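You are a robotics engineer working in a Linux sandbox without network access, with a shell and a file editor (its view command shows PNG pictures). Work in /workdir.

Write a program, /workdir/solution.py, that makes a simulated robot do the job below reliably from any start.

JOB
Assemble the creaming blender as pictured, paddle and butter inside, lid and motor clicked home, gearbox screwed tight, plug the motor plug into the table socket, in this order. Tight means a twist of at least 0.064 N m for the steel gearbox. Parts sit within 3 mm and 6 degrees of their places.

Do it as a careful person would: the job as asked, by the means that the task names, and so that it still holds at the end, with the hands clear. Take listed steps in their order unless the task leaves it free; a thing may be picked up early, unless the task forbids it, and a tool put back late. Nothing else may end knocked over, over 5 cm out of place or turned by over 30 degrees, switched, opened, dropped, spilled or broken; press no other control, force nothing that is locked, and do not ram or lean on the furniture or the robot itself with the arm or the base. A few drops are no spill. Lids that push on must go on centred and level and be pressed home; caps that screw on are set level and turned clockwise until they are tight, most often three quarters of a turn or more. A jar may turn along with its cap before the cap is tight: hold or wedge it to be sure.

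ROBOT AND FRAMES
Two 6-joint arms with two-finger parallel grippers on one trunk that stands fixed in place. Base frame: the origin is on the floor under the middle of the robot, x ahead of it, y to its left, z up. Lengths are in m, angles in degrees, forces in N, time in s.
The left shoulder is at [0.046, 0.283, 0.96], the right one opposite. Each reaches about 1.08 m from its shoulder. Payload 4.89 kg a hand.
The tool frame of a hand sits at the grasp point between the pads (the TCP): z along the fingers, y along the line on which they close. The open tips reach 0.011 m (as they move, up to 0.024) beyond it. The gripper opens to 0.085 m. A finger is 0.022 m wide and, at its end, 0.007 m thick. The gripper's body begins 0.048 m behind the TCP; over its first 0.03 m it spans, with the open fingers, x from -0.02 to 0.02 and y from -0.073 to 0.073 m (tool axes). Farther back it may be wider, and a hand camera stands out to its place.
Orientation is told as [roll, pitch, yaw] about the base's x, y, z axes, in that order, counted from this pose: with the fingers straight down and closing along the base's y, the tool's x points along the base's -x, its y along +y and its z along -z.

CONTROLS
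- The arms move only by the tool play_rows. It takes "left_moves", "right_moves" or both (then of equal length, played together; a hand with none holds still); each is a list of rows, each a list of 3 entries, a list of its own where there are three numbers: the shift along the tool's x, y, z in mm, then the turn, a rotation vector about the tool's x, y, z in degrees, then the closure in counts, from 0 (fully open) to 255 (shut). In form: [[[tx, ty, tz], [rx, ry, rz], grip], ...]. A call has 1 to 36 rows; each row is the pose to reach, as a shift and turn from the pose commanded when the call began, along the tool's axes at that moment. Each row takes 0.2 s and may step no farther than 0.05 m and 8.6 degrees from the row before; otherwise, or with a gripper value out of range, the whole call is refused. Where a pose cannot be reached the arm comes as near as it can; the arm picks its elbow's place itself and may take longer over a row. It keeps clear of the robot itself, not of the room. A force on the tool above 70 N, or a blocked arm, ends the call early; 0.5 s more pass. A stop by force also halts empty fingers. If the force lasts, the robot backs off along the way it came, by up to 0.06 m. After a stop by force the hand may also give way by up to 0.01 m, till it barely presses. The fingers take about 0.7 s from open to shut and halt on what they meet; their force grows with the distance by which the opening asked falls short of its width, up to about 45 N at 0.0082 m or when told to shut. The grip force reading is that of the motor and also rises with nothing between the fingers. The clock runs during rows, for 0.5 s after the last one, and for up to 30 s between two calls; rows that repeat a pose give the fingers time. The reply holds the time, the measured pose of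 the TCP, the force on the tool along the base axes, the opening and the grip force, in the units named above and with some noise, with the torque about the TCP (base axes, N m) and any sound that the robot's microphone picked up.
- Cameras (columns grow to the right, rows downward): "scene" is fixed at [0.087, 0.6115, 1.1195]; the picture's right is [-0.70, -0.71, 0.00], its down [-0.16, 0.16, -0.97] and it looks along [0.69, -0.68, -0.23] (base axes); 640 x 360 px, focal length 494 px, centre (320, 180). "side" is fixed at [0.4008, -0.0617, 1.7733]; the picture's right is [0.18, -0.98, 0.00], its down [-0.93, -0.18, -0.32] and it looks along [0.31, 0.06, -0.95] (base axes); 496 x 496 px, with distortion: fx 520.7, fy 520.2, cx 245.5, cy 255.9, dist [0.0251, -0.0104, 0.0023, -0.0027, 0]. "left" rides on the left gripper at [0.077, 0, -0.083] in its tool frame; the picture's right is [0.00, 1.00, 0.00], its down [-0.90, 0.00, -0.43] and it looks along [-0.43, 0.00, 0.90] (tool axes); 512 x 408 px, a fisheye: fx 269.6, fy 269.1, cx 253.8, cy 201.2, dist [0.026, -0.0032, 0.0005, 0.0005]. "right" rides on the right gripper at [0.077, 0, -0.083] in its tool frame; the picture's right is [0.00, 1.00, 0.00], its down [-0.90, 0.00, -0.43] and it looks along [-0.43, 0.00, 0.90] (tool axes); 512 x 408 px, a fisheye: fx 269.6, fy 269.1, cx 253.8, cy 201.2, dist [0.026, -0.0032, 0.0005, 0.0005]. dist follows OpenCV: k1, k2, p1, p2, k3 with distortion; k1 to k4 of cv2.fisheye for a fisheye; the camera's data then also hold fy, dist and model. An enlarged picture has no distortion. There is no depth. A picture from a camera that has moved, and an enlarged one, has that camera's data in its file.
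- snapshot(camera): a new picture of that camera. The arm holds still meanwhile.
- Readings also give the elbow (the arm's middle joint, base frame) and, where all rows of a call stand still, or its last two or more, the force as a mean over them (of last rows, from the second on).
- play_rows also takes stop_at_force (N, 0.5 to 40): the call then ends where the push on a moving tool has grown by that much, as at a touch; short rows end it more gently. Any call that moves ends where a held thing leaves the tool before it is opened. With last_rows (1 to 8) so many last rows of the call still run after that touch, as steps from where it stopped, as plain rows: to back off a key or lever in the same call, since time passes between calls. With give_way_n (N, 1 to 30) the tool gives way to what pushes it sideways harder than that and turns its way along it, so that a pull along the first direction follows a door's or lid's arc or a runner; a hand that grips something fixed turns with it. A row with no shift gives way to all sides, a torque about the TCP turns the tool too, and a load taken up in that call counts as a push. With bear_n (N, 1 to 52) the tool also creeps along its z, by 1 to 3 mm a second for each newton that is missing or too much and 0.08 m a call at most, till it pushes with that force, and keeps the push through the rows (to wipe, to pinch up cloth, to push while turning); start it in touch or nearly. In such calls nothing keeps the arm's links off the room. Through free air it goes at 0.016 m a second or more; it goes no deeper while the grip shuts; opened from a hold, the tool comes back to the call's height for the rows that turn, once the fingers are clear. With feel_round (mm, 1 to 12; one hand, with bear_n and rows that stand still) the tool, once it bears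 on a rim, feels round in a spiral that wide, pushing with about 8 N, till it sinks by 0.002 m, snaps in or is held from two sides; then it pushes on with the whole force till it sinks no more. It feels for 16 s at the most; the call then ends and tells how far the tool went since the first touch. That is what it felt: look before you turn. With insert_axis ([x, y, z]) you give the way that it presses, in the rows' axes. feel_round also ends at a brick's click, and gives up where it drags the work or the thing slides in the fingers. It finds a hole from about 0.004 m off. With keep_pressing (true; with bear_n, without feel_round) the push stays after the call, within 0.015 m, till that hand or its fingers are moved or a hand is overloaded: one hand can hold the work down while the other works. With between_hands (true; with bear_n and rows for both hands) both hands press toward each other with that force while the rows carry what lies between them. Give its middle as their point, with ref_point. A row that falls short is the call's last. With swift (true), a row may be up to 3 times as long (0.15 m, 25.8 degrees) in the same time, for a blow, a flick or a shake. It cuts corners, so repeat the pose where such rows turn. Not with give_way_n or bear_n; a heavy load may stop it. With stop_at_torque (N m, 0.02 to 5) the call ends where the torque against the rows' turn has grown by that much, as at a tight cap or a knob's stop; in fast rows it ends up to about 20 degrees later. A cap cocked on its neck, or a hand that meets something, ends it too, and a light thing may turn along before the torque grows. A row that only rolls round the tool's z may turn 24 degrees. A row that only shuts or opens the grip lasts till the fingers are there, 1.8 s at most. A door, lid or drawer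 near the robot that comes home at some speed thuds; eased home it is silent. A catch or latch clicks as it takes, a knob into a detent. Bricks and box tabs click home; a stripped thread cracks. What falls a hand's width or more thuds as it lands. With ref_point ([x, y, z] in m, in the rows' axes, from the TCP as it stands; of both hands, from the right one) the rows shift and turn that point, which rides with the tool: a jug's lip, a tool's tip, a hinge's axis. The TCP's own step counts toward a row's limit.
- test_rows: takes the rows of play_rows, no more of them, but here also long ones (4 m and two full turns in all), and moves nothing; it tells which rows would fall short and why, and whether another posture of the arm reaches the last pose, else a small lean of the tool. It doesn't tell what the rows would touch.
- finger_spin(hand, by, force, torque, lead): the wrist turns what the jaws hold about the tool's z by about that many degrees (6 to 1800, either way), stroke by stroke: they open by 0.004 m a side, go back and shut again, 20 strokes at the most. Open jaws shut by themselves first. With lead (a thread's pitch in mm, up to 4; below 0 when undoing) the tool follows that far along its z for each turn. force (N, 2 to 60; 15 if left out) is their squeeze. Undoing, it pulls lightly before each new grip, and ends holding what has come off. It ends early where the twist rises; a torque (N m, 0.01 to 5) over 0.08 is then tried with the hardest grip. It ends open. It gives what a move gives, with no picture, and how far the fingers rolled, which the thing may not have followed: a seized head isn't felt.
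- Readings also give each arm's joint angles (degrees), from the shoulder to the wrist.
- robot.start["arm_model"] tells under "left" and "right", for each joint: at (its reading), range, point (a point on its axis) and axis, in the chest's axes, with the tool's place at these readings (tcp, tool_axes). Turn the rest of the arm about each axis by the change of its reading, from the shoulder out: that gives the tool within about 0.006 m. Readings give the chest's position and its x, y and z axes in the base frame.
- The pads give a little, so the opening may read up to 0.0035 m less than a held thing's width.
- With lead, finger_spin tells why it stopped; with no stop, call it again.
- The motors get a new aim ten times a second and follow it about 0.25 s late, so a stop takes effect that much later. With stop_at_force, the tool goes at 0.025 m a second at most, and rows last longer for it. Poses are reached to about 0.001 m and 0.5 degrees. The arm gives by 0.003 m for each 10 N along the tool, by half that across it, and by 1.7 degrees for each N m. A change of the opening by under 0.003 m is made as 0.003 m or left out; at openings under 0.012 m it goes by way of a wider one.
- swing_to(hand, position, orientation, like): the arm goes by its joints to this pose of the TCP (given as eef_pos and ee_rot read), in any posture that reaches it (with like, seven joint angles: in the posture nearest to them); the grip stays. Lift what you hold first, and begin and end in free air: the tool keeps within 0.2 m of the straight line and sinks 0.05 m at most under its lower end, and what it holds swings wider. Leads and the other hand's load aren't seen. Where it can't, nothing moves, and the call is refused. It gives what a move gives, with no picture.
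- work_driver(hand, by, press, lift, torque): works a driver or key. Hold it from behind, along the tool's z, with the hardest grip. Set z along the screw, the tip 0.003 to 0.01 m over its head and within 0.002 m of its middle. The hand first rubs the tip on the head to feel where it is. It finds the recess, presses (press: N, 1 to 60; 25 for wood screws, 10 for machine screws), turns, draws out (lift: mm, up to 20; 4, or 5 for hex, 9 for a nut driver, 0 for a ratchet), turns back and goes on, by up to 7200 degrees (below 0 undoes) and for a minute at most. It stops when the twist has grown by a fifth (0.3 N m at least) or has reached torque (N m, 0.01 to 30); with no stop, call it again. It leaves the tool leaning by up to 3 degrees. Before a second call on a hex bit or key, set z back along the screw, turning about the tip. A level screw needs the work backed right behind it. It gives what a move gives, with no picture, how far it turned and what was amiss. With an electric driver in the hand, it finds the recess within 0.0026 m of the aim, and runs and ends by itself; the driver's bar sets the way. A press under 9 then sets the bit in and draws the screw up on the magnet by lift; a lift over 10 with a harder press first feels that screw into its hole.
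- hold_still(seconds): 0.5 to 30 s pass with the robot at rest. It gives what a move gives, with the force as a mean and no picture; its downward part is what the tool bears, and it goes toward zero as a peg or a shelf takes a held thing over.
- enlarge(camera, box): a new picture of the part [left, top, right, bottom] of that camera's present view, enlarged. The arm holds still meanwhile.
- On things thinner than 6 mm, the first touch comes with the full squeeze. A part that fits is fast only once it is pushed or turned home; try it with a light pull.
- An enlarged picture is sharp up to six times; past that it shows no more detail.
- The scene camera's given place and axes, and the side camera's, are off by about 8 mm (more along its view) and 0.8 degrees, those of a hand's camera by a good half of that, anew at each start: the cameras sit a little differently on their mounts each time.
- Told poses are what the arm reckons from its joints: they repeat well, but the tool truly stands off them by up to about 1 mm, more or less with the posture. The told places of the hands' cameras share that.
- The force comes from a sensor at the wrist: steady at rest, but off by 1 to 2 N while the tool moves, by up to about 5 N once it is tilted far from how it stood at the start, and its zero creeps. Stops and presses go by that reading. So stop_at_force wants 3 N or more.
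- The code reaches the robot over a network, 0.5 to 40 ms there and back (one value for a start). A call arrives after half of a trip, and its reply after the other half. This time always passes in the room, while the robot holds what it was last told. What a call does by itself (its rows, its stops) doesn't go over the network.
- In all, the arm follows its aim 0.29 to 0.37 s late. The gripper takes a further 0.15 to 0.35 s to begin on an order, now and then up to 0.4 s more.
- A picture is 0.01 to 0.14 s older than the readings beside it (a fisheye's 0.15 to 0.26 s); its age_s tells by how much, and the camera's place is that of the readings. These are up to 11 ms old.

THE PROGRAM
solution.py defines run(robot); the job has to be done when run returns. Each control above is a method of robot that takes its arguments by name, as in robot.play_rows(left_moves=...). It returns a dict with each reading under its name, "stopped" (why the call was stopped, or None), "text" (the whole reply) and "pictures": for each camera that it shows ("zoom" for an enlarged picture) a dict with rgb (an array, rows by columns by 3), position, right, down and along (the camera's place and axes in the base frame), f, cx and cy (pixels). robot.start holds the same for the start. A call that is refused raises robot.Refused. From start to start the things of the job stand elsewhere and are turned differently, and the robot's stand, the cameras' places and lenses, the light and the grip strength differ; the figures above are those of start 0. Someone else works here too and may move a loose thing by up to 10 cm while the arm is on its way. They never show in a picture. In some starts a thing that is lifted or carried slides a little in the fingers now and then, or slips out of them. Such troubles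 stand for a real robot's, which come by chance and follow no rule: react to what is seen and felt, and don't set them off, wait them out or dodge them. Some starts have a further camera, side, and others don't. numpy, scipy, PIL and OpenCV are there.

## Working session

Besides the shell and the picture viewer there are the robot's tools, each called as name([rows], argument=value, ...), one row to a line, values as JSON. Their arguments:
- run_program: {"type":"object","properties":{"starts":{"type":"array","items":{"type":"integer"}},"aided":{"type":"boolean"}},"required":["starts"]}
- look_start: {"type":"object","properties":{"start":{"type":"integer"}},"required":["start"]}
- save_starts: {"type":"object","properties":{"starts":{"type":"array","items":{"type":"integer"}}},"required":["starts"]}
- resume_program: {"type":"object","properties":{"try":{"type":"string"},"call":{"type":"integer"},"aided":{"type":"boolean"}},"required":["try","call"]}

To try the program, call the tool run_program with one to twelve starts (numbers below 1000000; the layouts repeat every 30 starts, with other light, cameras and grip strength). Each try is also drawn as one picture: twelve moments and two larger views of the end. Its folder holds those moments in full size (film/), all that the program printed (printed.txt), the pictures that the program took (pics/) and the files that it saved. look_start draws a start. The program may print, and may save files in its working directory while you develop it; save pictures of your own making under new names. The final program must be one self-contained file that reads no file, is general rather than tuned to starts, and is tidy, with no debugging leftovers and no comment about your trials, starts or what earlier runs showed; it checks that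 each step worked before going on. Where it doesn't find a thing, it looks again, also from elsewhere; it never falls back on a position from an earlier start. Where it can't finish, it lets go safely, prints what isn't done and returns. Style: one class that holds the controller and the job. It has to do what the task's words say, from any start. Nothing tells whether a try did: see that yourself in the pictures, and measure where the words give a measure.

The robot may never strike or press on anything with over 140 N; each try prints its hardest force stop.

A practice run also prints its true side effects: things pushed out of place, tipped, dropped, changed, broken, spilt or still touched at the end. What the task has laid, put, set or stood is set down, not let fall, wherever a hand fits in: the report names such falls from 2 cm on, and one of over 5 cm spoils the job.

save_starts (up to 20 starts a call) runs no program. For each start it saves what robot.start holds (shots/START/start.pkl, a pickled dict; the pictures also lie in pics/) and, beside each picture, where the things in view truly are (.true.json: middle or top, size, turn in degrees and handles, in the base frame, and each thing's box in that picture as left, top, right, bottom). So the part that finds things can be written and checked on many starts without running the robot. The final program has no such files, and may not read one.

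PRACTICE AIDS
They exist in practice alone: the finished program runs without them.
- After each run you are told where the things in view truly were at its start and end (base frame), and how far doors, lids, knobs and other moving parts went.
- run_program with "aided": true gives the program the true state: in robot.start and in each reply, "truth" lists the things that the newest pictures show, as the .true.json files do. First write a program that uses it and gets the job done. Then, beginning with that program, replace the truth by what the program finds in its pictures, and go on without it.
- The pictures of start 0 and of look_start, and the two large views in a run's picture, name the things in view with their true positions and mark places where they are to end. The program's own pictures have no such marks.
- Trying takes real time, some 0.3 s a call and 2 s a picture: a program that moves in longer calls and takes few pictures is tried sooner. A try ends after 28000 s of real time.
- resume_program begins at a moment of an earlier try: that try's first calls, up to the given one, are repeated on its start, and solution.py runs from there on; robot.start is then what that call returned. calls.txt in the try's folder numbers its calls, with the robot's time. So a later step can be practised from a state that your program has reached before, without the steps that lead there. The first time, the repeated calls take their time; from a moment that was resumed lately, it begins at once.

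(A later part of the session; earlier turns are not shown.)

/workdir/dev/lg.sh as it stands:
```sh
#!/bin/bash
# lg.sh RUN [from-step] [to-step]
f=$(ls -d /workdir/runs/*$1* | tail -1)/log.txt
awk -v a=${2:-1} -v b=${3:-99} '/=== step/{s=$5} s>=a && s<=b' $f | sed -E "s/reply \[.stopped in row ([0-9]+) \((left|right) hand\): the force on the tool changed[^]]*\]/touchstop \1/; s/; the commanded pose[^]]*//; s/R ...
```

run_program(starts=[1057,1070,1091,1084,1032,1063,1048,1076], aided=true)

```text
start 1057: the program ran to its end; ended at 360 s after 180 calls; force stops 0; side effects: none; picture: runs/034_start1057/film.png
truly, at the start (base frame, m): round creaming tub middle [0.81, 0.02, 0.782], turned -90.0 degrees; creaming paddle middle [0.815, 0.241, 0.786], turned 100.0 degrees; butter cube middle [0.713, 0.237, 0.757], turned -64.0 degrees; butter cube middle [0.733, 0.186, 0.757], turned -73.0 degrees; creaming tub lid middle [0.926, 0.223, 0.757], turned -86.0 degrees; steel gearbox middle [0.936, 0.065, 0.763], turned 146.0 degrees; blender motor middle [0.683, 0.018, 0.765], turned 40.0 degrees; motor plug middle [0.697, -0.18, 0.749], turned -90.0 degrees; table socket middle [0.846, -0.245, 0.784], turned -90.0 degrees; brownie middle [0.73, 0.38, 0.752], turned -96.0 degrees; butter plate middle [0.723, 0.211, 0.744], turned -69.0 degrees; pink cake box right inner wall middle [0.733, 0.474, 0.741], turned to 0.0 degrees (shut 90.0, open 0.0); motor cord middle [0.798, -0.229, 0.75]; pink cake box right wall top middle [0.733, 0.505, 0.741], turned to -0.0 degrees (shut 90.0, open 0.0); pink cake box right front ear middle [0.661, 0.551, 0.741], turned to -0.0 degrees (shut 90.0, open 0.0)
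truly, at the end (base frame, m): round creaming tub middle [0.813, 0.019, 0.782], turned -95.0 degrees; creaming paddle middle [0.813, 0.019, 0.792], turned 75.0 degrees; butter cube middle [0.839, 0.013, 0.759], turned -13.0 degrees; butter cube middle [0.788, 0.025, 0.759], turned 77.0 degrees; creaming tub lid middle [0.813, 0.019, 0.832], turned -112.0 degrees; steel gearbox middle [0.813, 0.019, 0.852], turned 8.0 degrees; blender motor middle [0.813, 0.019, 0.954], turned 149.0 degrees; motor plug middle [0.827, -0.245, 0.784], turned -90.0 degrees; table socket middle [0.846, -0.245, 0.784], turned -90.0 degrees; pink cake box right front ear middle [0.661, 0.551, 0.741], turned to -0.0 degrees (shut 90.0, open 0.0); brownie middle [0.73, 0.38, 0.752], turned -96.0 degrees; pink cake box right inner wall middle [0.733, 0.474, 0.741], turned to 0.0 degrees (shut 90.0, open 0.0); pink cake box right wall top middle [0.733, 0.505, 0.741], turned to -0.0 degrees (shut 90.0, open 0.0); pink cake box right outer wall middle [0.733, 0.537, 0.741], turned to -0.0 degrees (shut 90.0, open 0.0)
truly, parts that move: pink cake box right inner wall turns from 90 (shut) to 0 (open) degrees: 0 at the start, 0 to 0 on the way, 0 at the end; pink cake box right wall top turns from 90 (shut) to 0 (open) degrees: -0 at the start, -0 to -0 on the way, -0 at the end; pink cake box right front ear turns from 90 (shut) to 0 (open) degrees: -0 at the start, -0 to -0 on the way, -0 at the end; pink cake box right outer wall turns from 90 (shut) to 0 (open) degrees: -0 at the start, -0 to -0 on the way, -0 at the end; pink cake box right back ear turns from 90 (shut) to 0 (open) degrees: 0 at the start, 0 to 0 on the way, 0 at the end; pink cake box right lid wing turns from 90 (shut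) to 0 (open) degrees: 0 at the start, 0 to 0 on the way, 0 at the end
The blender is assembled and plugged in.

start 1070: the program ran to its end; ended at 427 s after 208 calls; force stops 0; side effects: none; picture: runs/034_start1070/film.png
truly, at the start (base frame, m): round creaming tub middle [0.81, 0.096, 0.782], turned 91.0 degrees; creaming paddle middle [0.957, 0.103, 0.786], turned 144.0 degrees; butter cube middle [0.661, 0.333, 0.757], turned -79.0 degrees; butter cube middle [0.667, 0.28, 0.757], turned -88.0 degrees; creaming tub lid middle [0.883, 0.402, 0.757], turned 179.0 degrees; steel gearbox middle [1.004, -0.024, 0.763], turned 174.0 degrees; blender motor middle [0.821, 0.235, 0.766], turned -136.0 degrees; motor plug middle [0.697, -0.08, 0.749], turned -90.0 degrees; table socket middle [0.846, -0.145, 0.784], turned -90.0 degrees; brownie middle [0.73, 0.48, 0.752], turned -96.0 degrees; butter plate middle [0.664, 0.306, 0.744], turned -84.0 degrees; pink cake box right inner wall middle [0.733, 0.574, 0.741], turned to 0.0 degrees (shut 90.0, open 0.0); pink cake box right wall top middle [0.733, 0.605, 0.741], turned to -0.0 degrees (shut 90.0, open 0.0); pink cake box right outer wall middle [0.733, 0.637, 0.741], turned to -0.0 degrees (shut 90.0, open 0.0); pink cake box right front ear middle [0.661, 0.651, 0.741], turned to -0.0 degrees (shut 90.0, open 0.0)
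truly, at the end (base frame, m): round creaming tub middle [0.81, 0.095, 0.782], turned 87.0 degrees; creaming paddle middle [0.81, 0.095, 0.792], turned 136.0 degrees; butter cube middle [0.792, 0.077, 0.759], turned 136.0 degrees; butter cube middle [0.829, 0.113, 0.759], turned -134.0 degrees; creaming tub lid middle [0.81, 0.095, 0.832], turned 156.0 degrees; steel gearbox middle [0.81, 0.095, 0.852], turned 4.0 degrees; blender motor middle [0.81, 0.095, 0.954], turned 141.0 degrees; motor plug middle [0.827, -0.145, 0.784], turned -90.0 degrees; table socket middle [0.846, -0.145, 0.784], turned -90.0 degrees; butter plate middle [0.664, 0.306, 0.744], turned -84.0 degrees; brownie middle [0.73, 0.48, 0.752], turned -96.0 degrees
truly, parts that move: pink cake box right inner wall turns from 90 (shut) to 0 (open) degrees: 0 at the start, 0 to 0 on the way, 0 at the end; pink cake box right wall top turns from 90 (shut) to 0 (open) degrees: -0 at the start, -0 to -0 on the way, -0 at the end; pink cake box right outer wall turns from 90 (shut) to 0 (open) degrees: -0 at the start, -0 to -0 on the way, -0 at the end; pink cake box right front ear turns from 90 (shut) to 0 (open) degrees: -0 at the start, -0 to -0 on the way, -0 at the end; pink cake box right back ear turns from 90 (shut) to 0 (open) degrees: 0 at the start, 0 to 0 on the way, 0 at the end; pink cake box right lid wing turns from 90 (shut) to 0 (open) degrees: 0 at the start, 0 to 0 on the way, 0 at the end
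The blender is assembled and plugged in.

start 1091: the program ran to its end; ended at 402 s after 195 calls; force stops 0; side effects: none; picture: runs/034_start1091/film.png
truly, at the start (base frame, m): round creaming tub middle [0.836, 0.123, 0.782], turned -180.0 degrees; creaming paddle middle [0.89, 0.44, 0.786], turned -178.0 degrees; butter cube middle [0.707, 0.245, 0.757], turned -85.0 degrees; butter cube middle [0.707, 0.191, 0.757], turned -94.0 degrees; creaming tub lid middle [0.939, 0.272, 0.757], turned -88.0 degrees; steel gearbox middle [0.719, 0.102, 0.763], turned -50.0 degrees; blender motor middle [0.936, -0.048, 0.838], turned -83.0 degrees; motor plug middle [0.731, -0.123, 0.749], turned -83.0 degrees; table socket middle [0.846, -0.145, 0.784], turned -90.0 degrees; butter plate middle [0.707, 0.218, 0.744], turned -90.0 degrees; brownie middle [0.73, 0.48, 0.752], turned -96.0 degrees
truly, at the end (base frame, m): round creaming tub middle [0.838, 0.123, 0.782], turned -179.0 degrees; creaming paddle middle [0.838, 0.123, 0.792], turned 161.0 degrees; butter cube middle [0.829, 0.097, 0.759], turned -109.0 degrees; butter cube middle [0.847, 0.148, 0.759], turned 71.0 degrees; creaming tub lid middle [0.838, 0.123, 0.832], turned -100.0 degrees; steel gearbox middle [0.838, 0.123, 0.852], turned 118.0 degrees; blender motor middle [0.838, 0.123, 0.954], turned -72.0 degrees; motor plug middle [0.827, -0.145, 0.784], turned -90.0 degrees; table socket middle [0.846, -0.145, 0.784], turned -90.0 degrees; brownie middle [0.73, 0.48, 0.752], turned -96.0 degrees
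truly, parts that move: pink cake box right inner wall turns from 90 (shut) to 0 (open) degrees: 0 at the start, 0 to 0 on the way, 0 at the end; pink cake box right lid wing turns from 90 (shut) to 0 (open) degrees: 0 at the start, 0 to 0 on the way, 0 at the end; pink cake box right back ear turns from 90 (shut) to 0 (open) degrees: 0 at the start, 0 to 0 on the way, 0 at the end; pink cake box right wall top turns from 90 (shut) to 0 (open) degrees: -0 at the start, -0 to -0 on the way, -0 at the end; pink cake box right outer wall turns from 90 (shut) to 0 (open) degrees: -0 at the start, -0 to -0 on the way, -0 at the end; pink cake box right front ear turns from 90 (shut) to 0 (open) degrees: -0 at the start, -0 to -0 on the way, -0 at the end
Could not find the parts: not found: paddle.
The blender is assembled and plugged in.

start 1084: the program ran to its end; ended at 369 s after 182 calls; force stops 0; side effects: none; picture: runs/034_start1084/film.png
truly, at the start (base frame, m): round creaming tub middle [0.791, 0.095, 0.782], turned 179.0 degrees; creaming paddle middle [0.654, -0.031, 0.786], turned 158.0 degrees; butter cube middle [0.7, 0.3, 0.757], turned -85.0 degrees; butter cube middle [0.7, 0.246, 0.757], turned -94.0 degrees; creaming tub lid middle [0.96, 0.231, 0.757], turned -178.0 degrees; steel gearbox middle [0.966, 0.059, 0.763], turned 164.0 degrees; blender motor middle [0.856, -0.055, 0.838], turned -86.0 degrees; motor plug middle [0.647, -0.12, 0.749], turned -86.0 degrees; table socket middle [0.846, -0.195, 0.784], turned -90.0 degrees; motor cord middle [0.81, -0.172, 0.785]; brownie middle [0.73, 0.43, 0.752], turned -96.0 degrees; butter plate middle [0.7, 0.273, 0.744], turned -90.0 degrees; pink cake box right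 inner wall middle [0.733, 0.524, 0.741], turned to 0.0 degrees (shut 90.0, open 0.0); pink cake box right wall top middle [0.733, 0.555, 0.741], turned to -0.0 degrees (shut 90.0, open 0.0); pink cake box right outer wall middle [0.733, 0.587, 0.741], turned to -0.0 degrees (shut 90.0, open 0.0); pink cake box right front ear middle [0.661, 0.601, 0.741], turned to -0.0 degrees (shut 90.0, open 0.0)
truly, at the end (base frame, m): round creaming tub middle [0.79, 0.096, 0.782], turned 174.0 degrees; creaming paddle middle [0.79, 0.096, 0.792], turned 165.0 degrees; butter cube middle [0.783, 0.07, 0.759], turned 165.0 degrees; butter cube middle [0.799, 0.122, 0.759], turned -105.0 degrees; creaming tub lid middle [0.79, 0.096, 0.832], turned 166.0 degrees; steel gearbox middle [0.79, 0.096, 0.852], turned -21.0 degrees; blender motor middle [0.79, 0.096, 0.954], turned -77.0 degrees; motor plug middle [0.827, -0.195, 0.784], turned -90.0 degrees; table socket middle [0.846, -0.195, 0.784], turned -90.0 degrees; brownie middle [0.73, 0.43, 0.752], turned -96.0 degrees; pink cake box right front ear middle [0.661, 0.601, 0.741], turned to -0.0 degrees (shut 90.0, open 0.0); butter plate middle [0.7, 0.273, 0.744], turned -90.0 degrees; pink cake box right inner wall middle [0.733, 0.524, 0.741], turned to 0.0 degrees (shut 90.0, open 0.0); pink cake box right wall top middle [0.733, 0.555, 0.741], turned to -0.0 degrees (shut 90.0, open 0.0)
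truly, parts that move: pink cake box right inner wall turns from 90 (shut) to 0 (open) degrees: 0 at the start, 0 to 0 on the way, 0 at the end; pink cake box right wall top turns from 90 (shut) to 0 (open) degrees: -0 at the start, -0 to -0 on the way, -0 at the end; pink cake box right outer wall turns from 90 (shut) to 0 (open) degrees: -0 at the start, -0 to -0 on the way, -0 at the end; pink cake box right front ear turns from 90 (shut) to 0 (open) degrees: -0 at the start, -0 to -0 on the way, -0 at the end; pink cake box right back ear turns from 90 (shut) to 0 (open) degrees: 0 at the start, 0 to 0 on the way, 0 at the end; pink cake box right lid wing turns from 90 (shut) to 0 (open) degrees: 0 at the start, 0 to 0 on the way, 0 at the end
The blender is assembled and plugged in.

start 1032: the program ran to its end; ended at 362 s after 186 calls; force stops 0; side effects: none; picture: runs/034_start1032/film.png
truly, at the start (base frame, m): round creaming tub middle [0.719, -0.042, 0.782], turned 139.0 degrees; creaming paddle middle [0.776, 0.203, 0.786], turned -83.0 degrees; butter cube middle [0.654, 0.231, 0.757], turned -90.0 degrees; butter cube middle [0.65, 0.177, 0.757], turned -99.0 degrees; creaming tub lid middle [0.905, 0.21, 0.757], turned -163.0 degrees; steel gearbox middle [0.924, 0.05, 0.763], turned 19.0 degrees; blender motor middle [0.897, -0.098, 0.838], turned -82.0 degrees; motor plug middle [0.693, -0.176, 0.749], turned -82.0 degrees; table socket middle [0.846, -0.245, 0.784], turned -90.0 degrees; butter plate middle [0.652, 0.204, 0.744], turned -95.0 degrees; brownie middle [0.73, 0.38, 0.752], turned -96.0 degrees; motor cord middle [0.833, -0.23, 0.785]
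truly, at the end (base frame, m): round creaming tub middle [0.718, -0.043, 0.782], turned 139.0 degrees; creaming paddle middle [0.718, -0.043, 0.792], turned -99.0 degrees; butter cube middle [0.744, -0.047, 0.759], turned -10.0 degrees; butter cube middle [0.692, -0.039, 0.759], turned 81.0 degrees; creaming tub lid middle [0.718, -0.043, 0.832], turned 176.0 degrees; steel gearbox middle [0.718, -0.043, 0.852], turned -168.0 degrees; blender motor middle [0.718, -0.043, 0.954], turned -52.0 degrees; motor plug middle [0.827, -0.245, 0.784], turned -90.0 degrees; table socket middle [0.846, -0.245, 0.784], turned -90.0 degrees; pink cake box right front ear middle [0.661, 0.551, 0.741], turned to -0.0 degrees (shut 90.0, open 0.0); brownie middle [0.73, 0.38, 0.752], turned -96.0 degrees; pink cake box right inner wall middle [0.733, 0.474, 0.741], turned to 0.0 degrees (shut 90.0, open 0.0); pink cake box right wall top middle [0.733, 0.505, 0.741], turned to -0.0 degrees (shut 90.0, open 0.0); butter plate middle [0.652, 0.204, 0.744], turned -95.0 degrees; pink cake box right outer wall middle [0.733, 0.537, 0.741], turned to -0.0 degrees (shut 90.0, open 0.0)
truly, parts that move: pink cake box right inner wall turns from 90 (shut) to 0 (open) degrees: 0 at the start, 0 to 0 on the way, 0 at the end; pink cake box right wall top turns from 90 (shut) to 0 (open) degrees: -0 at the start, -0 to -0 on the way, -0 at the end; pink cake box right outer wall turns from 90 (shut) to 0 (open) degrees: -0 at the start, -0 to -0 on the way, -0 at the end; pink cake box right front ear turns from 90 (shut) to 0 (open) degrees: -0 at the start, -0 to -0 on the way, -0 at the end; pink cake box right back ear turns from 90 (shut) to 0 (open) degrees: 0 at the start, 0 to 0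 on the way, 0 at the end; pink cake box right lid wing turns from 90 (shut) to 0 (open) degrees: 0 at the start, 0 to 0 on the way, 0 at the end
The blender is assembled and plugged in.

start 1063: the program ran to its end; ended at 404 s after 195 calls; force stops 0; side effects: none; picture: runs/034_start1063/film.png
truly, at the start (base frame, m): round creaming tub middle [0.897, 0.017, 0.782], turned 7.0 degrees; creaming paddle middle [0.656, -0.008, 0.786], turned 28.0 degrees; butter cube middle [0.674, 0.158, 0.757], turned -107.0 degrees; butter cube middle [0.654, 0.108, 0.757], turned -116.0 degrees; creaming tub lid middle [0.834, 0.227, 0.757], turned 46.0 degrees; steel gearbox middle [0.73, -0.099, 0.763], turned -159.0 degrees; blender motor middle [0.85, -0.132, 0.838], turned -98.0 degrees; motor plug middle [0.632, -0.152, 0.749], turned -98.0 degrees; table socket middle [0.846, -0.245, 0.784], turned -90.0 degrees; brownie middle [0.73, 0.38, 0.752], turned -96.0 degrees; motor cord middle [0.8, -0.217, 0.785]; pink cake box right inner wall middle [0.733, 0.474, 0.741], turned to 0.0 degrees (shut 90.0, open 0.0); butter plate middle [0.664, 0.133, 0.744], turned -112.0 degrees; pink cake box right wall top middle [0.733, 0.505, 0.741], turned to -0.0 degrees (shut 90.0, open 0.0); pink cake box right outer wall middle [0.733, 0.537, 0.741], turned to -0.0 degrees (shut 90.0, open 0.0); pink cake box right front ear middle [0.661, 0.551, 0.741], turned to -0.0 degrees (shut 90.0, open 0.0)
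truly, at the end (base frame, m): round creaming tub middle [0.842, 0.048, 0.782], turned 9.0 degrees; creaming paddle middle [0.842, 0.048, 0.792], turned 31.0 degrees; butter cube middle [0.857, 0.023, 0.759], turned -59.0 degrees; butter cube middle [0.83, 0.07, 0.759], turned 31.0 degrees; creaming tub lid middle [0.842, 0.048, 0.832], turned 36.0 degrees; steel gearbox middle [0.842, 0.048, 0.852], turned 40.0 degrees; blender motor middle [0.842, 0.048, 0.954], turned -78.0 degrees; motor plug middle [0.827, -0.245, 0.784], turned -90.0 degrees; table socket middle [0.846, -0.245, 0.784], turned -90.0 degrees; pink cake box right front ear middle [0.661, 0.551, 0.741], turned to -0.0 degrees (shut 90.0, open 0.0); brownie middle [0.73, 0.38, 0.752], turned -96.0 degrees; pink cake box right inner wall middle [0.733, 0.474, 0.741], turned to 0.0 degrees (shut 90.0, open 0.0); pink cake box right wall top middle [0.733, 0.505, 0.741], turned to -0.0 degrees (shut 90.0, open 0.0); pink cake box right outer wall middle [0.733, 0.537, 0.741], turned to -0.0 degrees (shut 90.0, open 0.0)
truly, parts that move: pink cake box right inner wall turns from 90 (shut) to 0 (open) degrees: 0 at the start, 0 to 0 on the way, 0 at the end; pink cake box right wall top turns from 90 (shut) to 0 (open) degrees: -0 at the start, -0 to -0 on the way, -0 at the end; pink cake box right outer wall turns from 90 (shut) to 0 (open) degrees: -0 at the start, -0 to -0 on the way, -0 at the end; pink cake box right front ear turns from 90 (shut) to 0 (open) degrees: -0 at the start, -0 to -0 on the way, -0 at the end; pink cake box right back ear turns from 90 (shut) to 0 (open) degrees: 0 at the start, 0 to 0 on the way, 0 at the end; pink cake box right lid wing turns from 90 (shut) to 0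 (open) degrees: 0 at the start, 0 to 0 on the way, 0 at the end
The blender is assembled and plugged in.

start 1048: the program ran to its end; ended at 359 s after 188 calls; force stops 0; side effects: none; picture: runs/034_start1048/film.png
truly, at the start (base frame, m): round creaming tub middle [0.763, 0.0, 0.782], turned 69.0 degrees; creaming paddle middle [0.939, -0.032, 0.786], turned 128.0 degrees; butter cube middle [0.694, 0.224, 0.757], turned -78.0 degrees; butter cube middle [0.701, 0.171, 0.757], turned -87.0 degrees; creaming tub lid middle [0.925, 0.232, 0.757], turned 53.0 degrees; steel gearbox middle [0.624, -0.022, 0.763], turned -136.0 degrees; blender motor middle [0.93, -0.154, 0.838], turned -79.0 degrees; motor plug middle [0.731, -0.244, 0.749], turned -79.0 degrees; table socket middle [0.846, -0.245, 0.784], turned -90.0 degrees; butter plate middle [0.698, 0.198, 0.744], turned -83.0 degrees
truly, at the end (base frame, m): round creaming tub middle [0.765, 0.0, 0.782], turned 70.0 degrees; creaming paddle middle [0.765, 0.0, 0.792], turned 131.0 degrees; butter cube middle [0.745, -0.018, 0.759], turned 130.0 degrees; butter cube middle [0.785, 0.016, 0.759], turned -139.0 degrees; creaming tub lid middle [0.765, 0.0, 0.832], turned 32.0 degrees; steel gearbox middle [0.765, 0.0, 0.852], turned 47.0 degrees; blender motor middle [0.765, 0.0, 0.954], turned -56.0 degrees; motor plug middle [0.827, -0.245, 0.784], turned -90.0 degrees; table socket middle [0.846, -0.245, 0.784], turned -90.0 degrees; pink cake box right front ear middle [0.661, 0.551, 0.741], turned to -0.0 degrees (shut 90.0, open 0.0); brownie middle [0.73, 0.38, 0.752], turned -96.0 degrees; pink cake box right inner wall middle [0.733, 0.474, 0.741], turned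 to 0.0 degrees (shut 90.0, open 0.0); pink cake box right wall top middle [0.733, 0.505, 0.741], turned to -0.0 degrees (shut 90.0, open 0.0); pink cake box right outer wall middle [0.733, 0.537, 0.741], turned to -0.0 degrees (shut 90.0, open 0.0)
truly, parts that move: pink cake box right inner wall turns from 90 (shut) to 0 (open) degrees: 0 at the start, 0 to 0 on the way, 0 at the end; pink cake box right wall top turns from 90 (shut) to 0 (open) degrees: -0 at the start, -0 to -0 on the way, -0 at the end; pink cake box right outer wall turns from 90 (shut) to 0 (open) degrees: -0 at the start, -0 to -0 on the way, -0 at the end; pink cake box right front ear turns from 90 (shut) to 0 (open) degrees: -0 at the start, -0 to -0 on the way, -0 at the end; pink cake box right back ear turns from 90 (shut) to 0 (open) degrees: 0 at the start, 0 to 0 on the way, 0 at the end; pink cake box right lid wing turns from 90 (shut) to 0 (open) degrees: 0 at the start, 0 to 0 on the way, 0 at the end
The blender is assembled and plugged in.

start 1076: the program ran to its end; ended at 837 s after 393 calls; force stops 0; side effects: none; picture: runs/034_start1076/film.png
truly, at the start (base frame, m): round creaming tub middle [0.7, -0.03, 0.782], turned 15.0 degrees; creaming paddle middle [0.75, 0.122, 0.786], turned 60.0 degrees; butter cube middle [0.643, 0.187, 0.757], turned -73.0 degrees; butter cube middle [0.654, 0.134, 0.757], turned -82.0 degrees; creaming tub lid middle [0.897, 0.284, 0.757], turned -59.0 degrees; steel gearbox middle [0.826, -0.005, 0.763], turned -87.0 degrees; blender motor middle [0.945, 0.006, 0.765], turned -138.0 degrees; motor plug middle [0.697, -0.18, 0.749], turned -90.0 degrees; table socket middle [0.846, -0.245, 0.784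], turned -90.0 degrees; butter plate middle [0.648, 0.16, 0.744], turned -78.0 degrees; brownie middle [0.73, 0.38, 0.752], turned -96.0 degrees; motor cord middle [0.817, -0.172, 0.756]
truly, at the end (base frame, m): round creaming tub middle [0.751, 0.111, 0.814], turned -4.0 degrees; creaming paddle middle [0.747, 0.131, 0.808], turned -153.0 degrees; butter cube middle [0.763, 0.134, 0.768], turned -20.0 degrees; butter cube middle [0.731, 0.127, 0.767], turned 7.0 degrees; creaming tub lid middle [0.742, 0.158, 0.803], turned 26.0 degrees; steel gearbox middle [0.738, 0.178, 0.799], turned -159.0 degrees; blender motor middle [0.719, 0.275, 0.777], turned -169.0 degrees; motor plug middle [0.921, -0.275, 0.749], turned 179.0 degrees; table socket middle [0.846, -0.245, 0.784], turned -90.0 degrees; pink cake box right front ear middle [0.661, 0.551, 0.741], turned to -0.0 degrees (shut 90.0, open 0.0); brownie middle [0.74, 0.384, 0.752], turned -90.0 degrees; pink cake box right inner wall middle [0.733, 0.474, 0.741], turned to 0.0 degrees (shut 90.0, open 0.0); pink cake box right wall top middle [0.733, 0.505, 0.741], turned to -0.0 degrees (shut 90.0, open 0.0); pink cake box right outer wall middle [0.733, 0.537, 0.741], turned to -0.0 degrees (shut 90.0, open 0.0)
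truly, parts that move: pink cake box right inner wall turns from 90 (shut) to 0 (open) degrees: 0 at the start, 0 to 0 on the way, 0 at the end; pink cake box right wall top turns from 90 (shut) to 0 (open) degrees: -0 at the start, -0 to -0 on the way, -0 at the end; pink cake box right outer wall turns from 90 (shut) to 0 (open) degrees: -0 at the start, -0 to -0 on the way, -0 at the end; pink cake box right front ear turns from 90 (shut) to 0 (open) degrees: -0 at the start, -0 to -0 on the way, -0 at the end; pink cake box right back ear turns from 90 (shut) to 0 (open) degrees: 0 at the start, 0 to 0 on the way, 0 at the end; pink cake box right lid wing turns from 90 (shut) to 0 (open) degrees: 0 at the start, 0 to 0 on the way, 0 at the end
Could not click the motor in: the motor slipped out of the fingers.
Could not plug the motor in: the plug was not found.
Could not plug the motor in: the plug was not found.
Could not plug the motor in: the plug was not found.
Could not plug the motor in: the plug is out of reach.
Could not plug the motor in: the plug is out of reach.
Could not plug the motor in: the plug is out of reach.
Could not plug the motor in: the plug is out of reach.
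Could not plug the motor in: the plug is out of reach.
Not done: plug the motor in
```

```bash
cd /workdir; dev/lg.sh 034_start1076 8 9 | head -70; grep -h "tight route\|leant" runs/034_*/log.txt | cut -c1-200 | head -20
```

```text
#134 === step 8 click the motor in
#134 grip motor 0.31 ('left', ([14., 71., 46., 146., 78., 160.]), 32)
#136 measure motor q 0.76 moved [-0.8 0.3 -0.3] [-0.3 -0.2 0 ] ERR [-2.1 0.6 -0.4] tilt 92.4/92
#139 grasp motor 0.0516 33.8
#140 reply ['stopped in row 6 (left hand): the held thing left the tool] [-0.8, 1.1, 0.4]
#140 DROP motor [0.942 0.007 0.821]
#140 !!! ('the motor slipped out of the fingers')
#159 survey 12
#159 detect gearbox 3 [0.47 0.22 0.09] 0 0
#159 detect holder 5 [0.39 0.17 0.14 0.13] 0 0
#159 detect motor 4 [0.56 0.2 0.15 0.1 ] 1 92
#159 detect plug 6 [0.52 0.39 0.13 0.13] 2 0
#159 grip motor 0.31 ('left', ([14., 71., 45., 146., 78., 160.]), 32)
#161 measure motor q 0.75 moved [-1.2 0.5 -0.1] [-0.2 -0.3 0. ] ERR [-2.1 1.2 -0.8] tilt 92.3/92
#164 grasp motor 0.0513 33.9
#165 lifted [-0.7, 1.1, -4.6] [-0.14, 0.02, 0.0] [-0.79 0.61 -0.04]
#167 held motor q 0.62 moved [2.5 0. 3. ] [0.1 5.1 -0.4] ERR [0.5 -0.2 0.8] tilt 5.4/5
#169 measure gearbox q 0.73 moved [-0.2 -0.2 0.1] [0. 0. -0.] ERR [0.4 -0.8 0.2] tilt 0.0/0
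#171 held motor q 0.58 moved [0.3 0.6 -1. ] [0.1 -0.4 -0.4] ERR [-0.2 0.4 0.8] tilt 0.8/1
#173 touchstop 11 [-2.6, 1.6, -1.8]
#173 touch motor 11.7
#176 held motor q 0.67 moved [-0.5 -0.1 1. ] [-0.2 1.3 0.3] ERR [1.3 -0.5 1.3] tilt 1.3/1
#178 measure gearbox q 0.73 moved [0.1 0.1 0 ] [0. 0. -0.] ERR [0.6 -0.7 0.1] tilt 0.0/0
#180 held motor q 0.63 moved [0.1 0.3 -0.5] [0.1 -0.8 -0.2] ERR [0. 0.8 1.4] tilt 1.0/2
#182 touchstop 17 [-2.2, 1.9, 0.1]
#182 touch motor 2.2
#183 reply ['heard: snap'] [-0.9, 1.3, 21.2]
#183 press 26 0.7 True
#187 measure motor q 0.66 moved [-0.3 0.2 0.6] [0. 0 -0.] ERR [0.3 -0.5 0.7] tilt 0.0/0
#187 === step 9 plug the motor in
#187 grip plug 2.6 ('right', ([11., 39., 108., 167., 94., 11.]), 20)
#190 measure plug q 0.01 moved [0.3 0 0.2] [-0.1 0.3 0.4] ERR [-223.2 95.7 0.1] tilt 0.3/89
#193 detect plug 42 [0.27 0.26 0.23 0.23] 30 0
#212 survey 12
#212 detect gearbox 20 [0.14 0.12 0.11 0.11] 19 0
#212 detect holder 5 [0.42 0.21 0.18 0.16] 0 0
#212 detect plug 42 [0.26 0.25 0.24 0.24] 6 0
#212 !!! ('the plug was not found')
#231 survey 12
#231 detect gearbox 20 [0.19 0.19 0.18 0.17] 0 0
#231 detect holder 5 [0.4 0.23 0.18 0.17] 0 0
#231 detect plug 42 [0.32 0.3 0.29 0.28] 4 0
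#231 grip plug 2.5 ('right', ([11., 39., 108., 167., 94., 11.]), 20)
#233 measure plug q 0.01 moved [0.1 0 0.1] [0.1 -0.1 -0.3] ERR [-223.4 95.6 0 ] tilt 0.1/89
#236 detect plug 42 [0.26 0.26 0.23 0.23] 26 0
#255 survey 12
#255 detect gearbox 20 [0.13 0.13 0.12 0.12] 16 0
#255 detect holder 7 [0.34 0.21 0.19 0.18] 0 0
#255 detect plug 42 [0.32 0.26 0.23 0.18] 38 0
#255 !!! ('the plug was not found')
#274 survey 12
#274 detect gearbox 20 [0.21 0.21 0.2 0.18] 5 0
#274 detect holder 4 [0.42 0.19 0.17 0.16] 0 0
#274 detect plug 42 [0.29 0.27 0.27 0.26] 15 0
#274 grip plug 2.5 ('right', ([11., 39., 108., 167., 94., 11.]), 20)
#276 measure plug q 0.01 moved [-0.2 0.2 -0.2] [-0.1 -0.1 0 ] ERR [-223.7 95.9 -0.3] tilt 0.1/89
#279 detect plug 42 [0.26 0.25 0.23 0.23] 28 0
#298 survey 12
#298 detect gearbox 20 [0.21 0.16 0.14 0.14] 10 0
#298 detect holder 5 [0.4 0.2 0.19 0.15] 0 0
#298 detect plug 42 [0.29 0.28 0.28 0.26] 36 0
#298 !!! ('the plug was not found')
#317 survey 12
#317 detect gearbox 20 [0.23 0.23 0.22 0.18] 7 0
#317 detect holder 6 [0.36 0.25 0.21 0.17] 1 0
#317 detect plug 42 [0.31 0.29 0.26 0.25] 30 0
#317 grip plug inf None
#317 !!! ('the plug is out of reach')
#336 survey 12
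#336 detect gearbox 20 [0.14 0.11 0.11 0.11] 11 0
#160 309s tight route [ 0.0127 -0.0014  0.0391] 3
#140 287s tight route [-0.002  -0.0032  0.05  ] 1
#187 389s tight route [ 0.0153 -0.0013  0.0391] 5
```

View /workdir/runs/034_start1076/film.png

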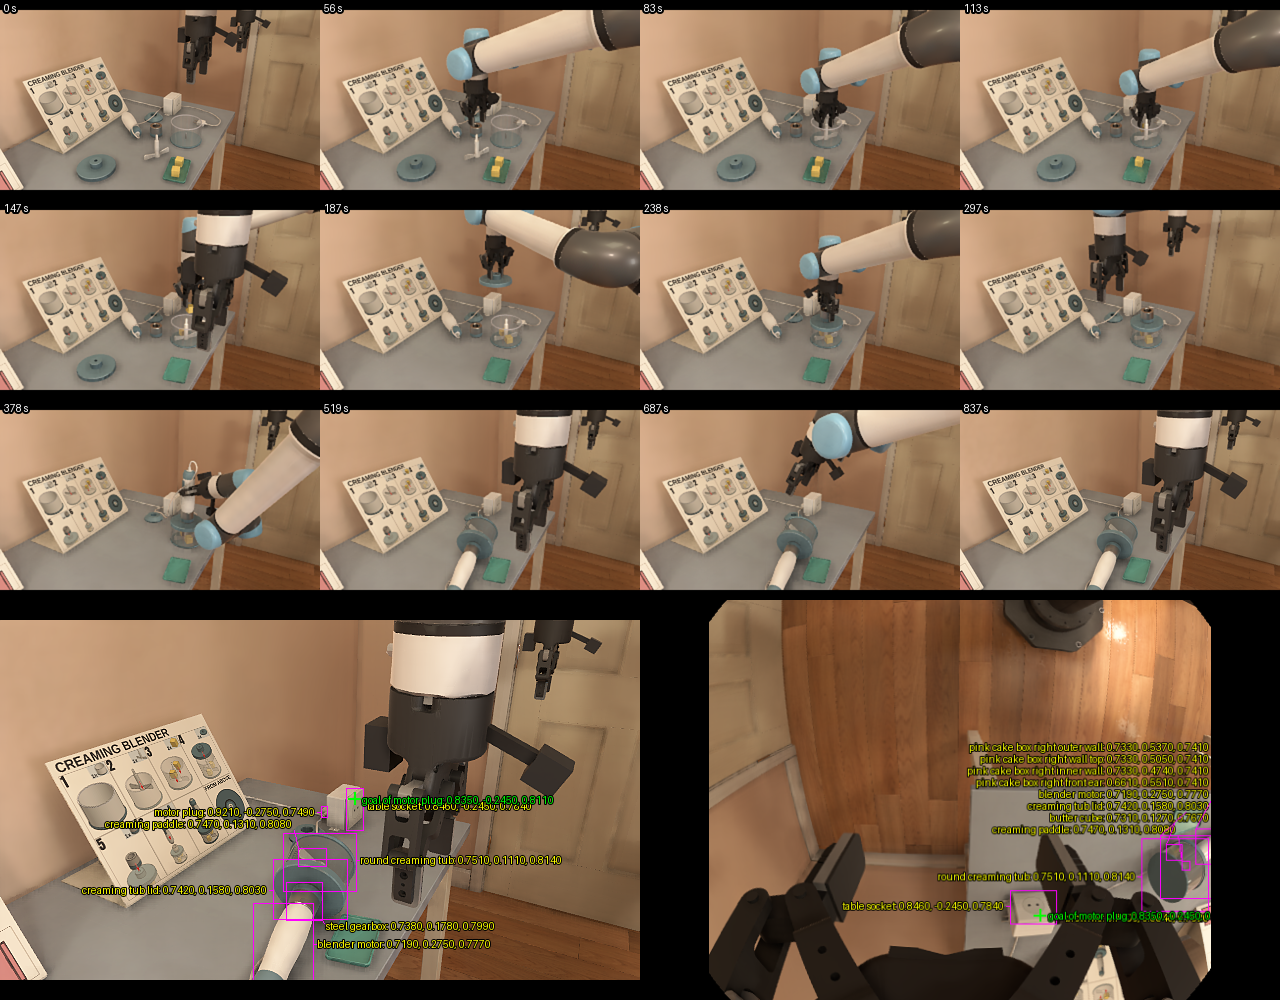

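```bash
cd /workdir; grep -l "tight route" runs/034_*/log.txt; sed -n 183,193p runs/034_start1076/calls.txt | cut -c1-200; ls runs/034_start1076/pics | sed -n 60,100p | tr '\n' ' '; cat dev/st.py dev/lk.py; python3 dev/lk.py 034_start1076 180 187 190
```

```text
runs/034_start1048/log.txt
runs/034_start1057/log.txt
runs/034_start1070/log.txt
183 378.4 s play_rows
184 380.9 s play_rows
185 382.6 s play_rows
186 383.9 s play_rows
187 383.9 s enlarge
188 388.8 s play_rows
189 392.3 s play_rows
190 392.4 s enlarge
191 392.4 s snapshot
192 394.0 s play_rows
193 394.0 s snapshot
088_zoom.png 090_zoom.json 090_zoom.png 099_zoom.json 099_zoom.png 103_zoom.json 103_zoom.png 110_zoom.json 110_zoom.png 112_zoom.json 112_zoom.png 114_zoom.json 114_zoom.png 123_zoom.json 123_zoom.png 126_zoom.json 126_zoom.png 133_zoom.json 133_zoom.png 135_zoom.json 135_zoom.png 137_zoom.json 137_zoom.png 145_zoom.json 145_zoom.png 149_zoom.json 149_zoom.png 163_zoom.json 163_zoom.png 169_left.json 169_left.png 170_right.json 170_right.png 173_left.json 173_left.png 174_right.json 174_right.png 176_left.json 176_left.png 177_right.json 177_right.png # st.py: helpers to load a saved state offline
import sys,glob; exec(open('/workdir/solution.py').read())
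class Fake:
    Refused=ValueError
def load(run,step,survey=1):
    d=sorted(glob.glob('/workdir/runs/*'+run+'*'))[-1]; S=pickle.load(open(f'{d}/survey{survey}.pkl','rb'))
    r=Fake(); r.start=S['start']; a=Dev.__new__(Dev); a.file=sys.stdout; a.looks=[]; a.robot=r; a.reading=dict(r.start); a.clicked=False; a.gone={}
    a.__dict__.update(pickle.load(open(f'{d}/state{step}.pkl','rb'))); a.pictures=S['pictures']; a.load_first(f'{d}/x')
    if survey==1:
        for p in a.pictures: p['eye']=p['tool']@a.corrections[p['hand']]@a.cameras[p['hand']]
    return a
def draw(a,h=0.005,mask=True,extra=[]):
    t=level(a.pictures,a.table+h); im=np.clip(np.nan_to_num(np.exp(t))*120,0,255).astype(np.uint8)[...,::-1].copy()
    if mask: im[a.bare]=(im[a.bare]*0.6+[0,60,0]).astype(np.uint8)
    im=cv2.resize(im,None,fx=2,fy=2)
    for P,c in [(a.walls,(0,0,255))]+[(apply(T,SKINS[kind(n)])[::9],(255,0,0)) for n,T in a.at.items() if mask]+[(e,(255,0,255)) for e in extra]:
        if len(P):
            i,j=cells(P); im[2*i,2*j]=c
    return np.ascontiguousarray(im[::-1,::-1])
# lk.py RUN call[,call..] : draws looks with outlines
import sys,glob; exec(open('/workdir/solution.py').read())
out=[]
for run,calls in zip(sys.argv[1::2],sys.argv[2::2]):
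    L=pickle.load(open(sorted(glob.glob('/workdir/runs/*'+run+'*'))[-1]+'/looks.pkl','rb'))
    for c in calls.split(','):
        ls=[l for l in L if l['call']==int(c)]; pic=ls[0]['pic']; S=400/max(pic['rgb'].shape[:2])
        im=cv2.resize(pic['rgb'][...,::-1],None,fx=S,fy=S,interpolation=cv2.INTER_AREA); im=np.ascontiguousarray(np.clip(255*(im/255.)**0.8,0,255).astype(np.uint8))
        for l in ls:
            for T,col in((l['old'],(255,0,0)),(l['T'],(0,0,255))):
                p=outline(SHAPES[kind(l['name'])],T,place(pic['eye']),70)[0]; p=p[in_view(pic,p,l['cover'])]
                for u in project(pic,p): cv2.circle(im,tuple(np.round((u+.5)*S-.5).astype(int)),1,col,-1) if col[2] else cv2.circle(im,tuple(np.round((u+.5)*S-.5).astype(int)),0,col,-1)
        o=np.zeros((400,400,3),np.uint8); o[:im.shape[0],:im.shape[1]]=im; cv2.putText(o,f'{run[-3:]} #{c}',(4,16),0,.5,(0,255,0),1); out.append(o)
n=min(4,len(out)); out+=[out[0]*0]*(-len(out)%n)
cv2.imwrite('/tmp/a.png',np.vstack([np.hstack(out[i:i+n]) for i in range(0,len(out),n)]))Traceback (most recent call last):
  File "/workdir/dev/lk.py", line 5, in <module>
    L=pickle.load(open(sorted(glob.glob('/workdir/runs/*'+run+'*'))[-1]+'/looks.pkl','rb'))
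                       ~~~~~~~~~~~~~~~~~~~~~~~~~~~~~~~~~~~~~~~~~~~~^^^^
IndexError: list index out of range
```

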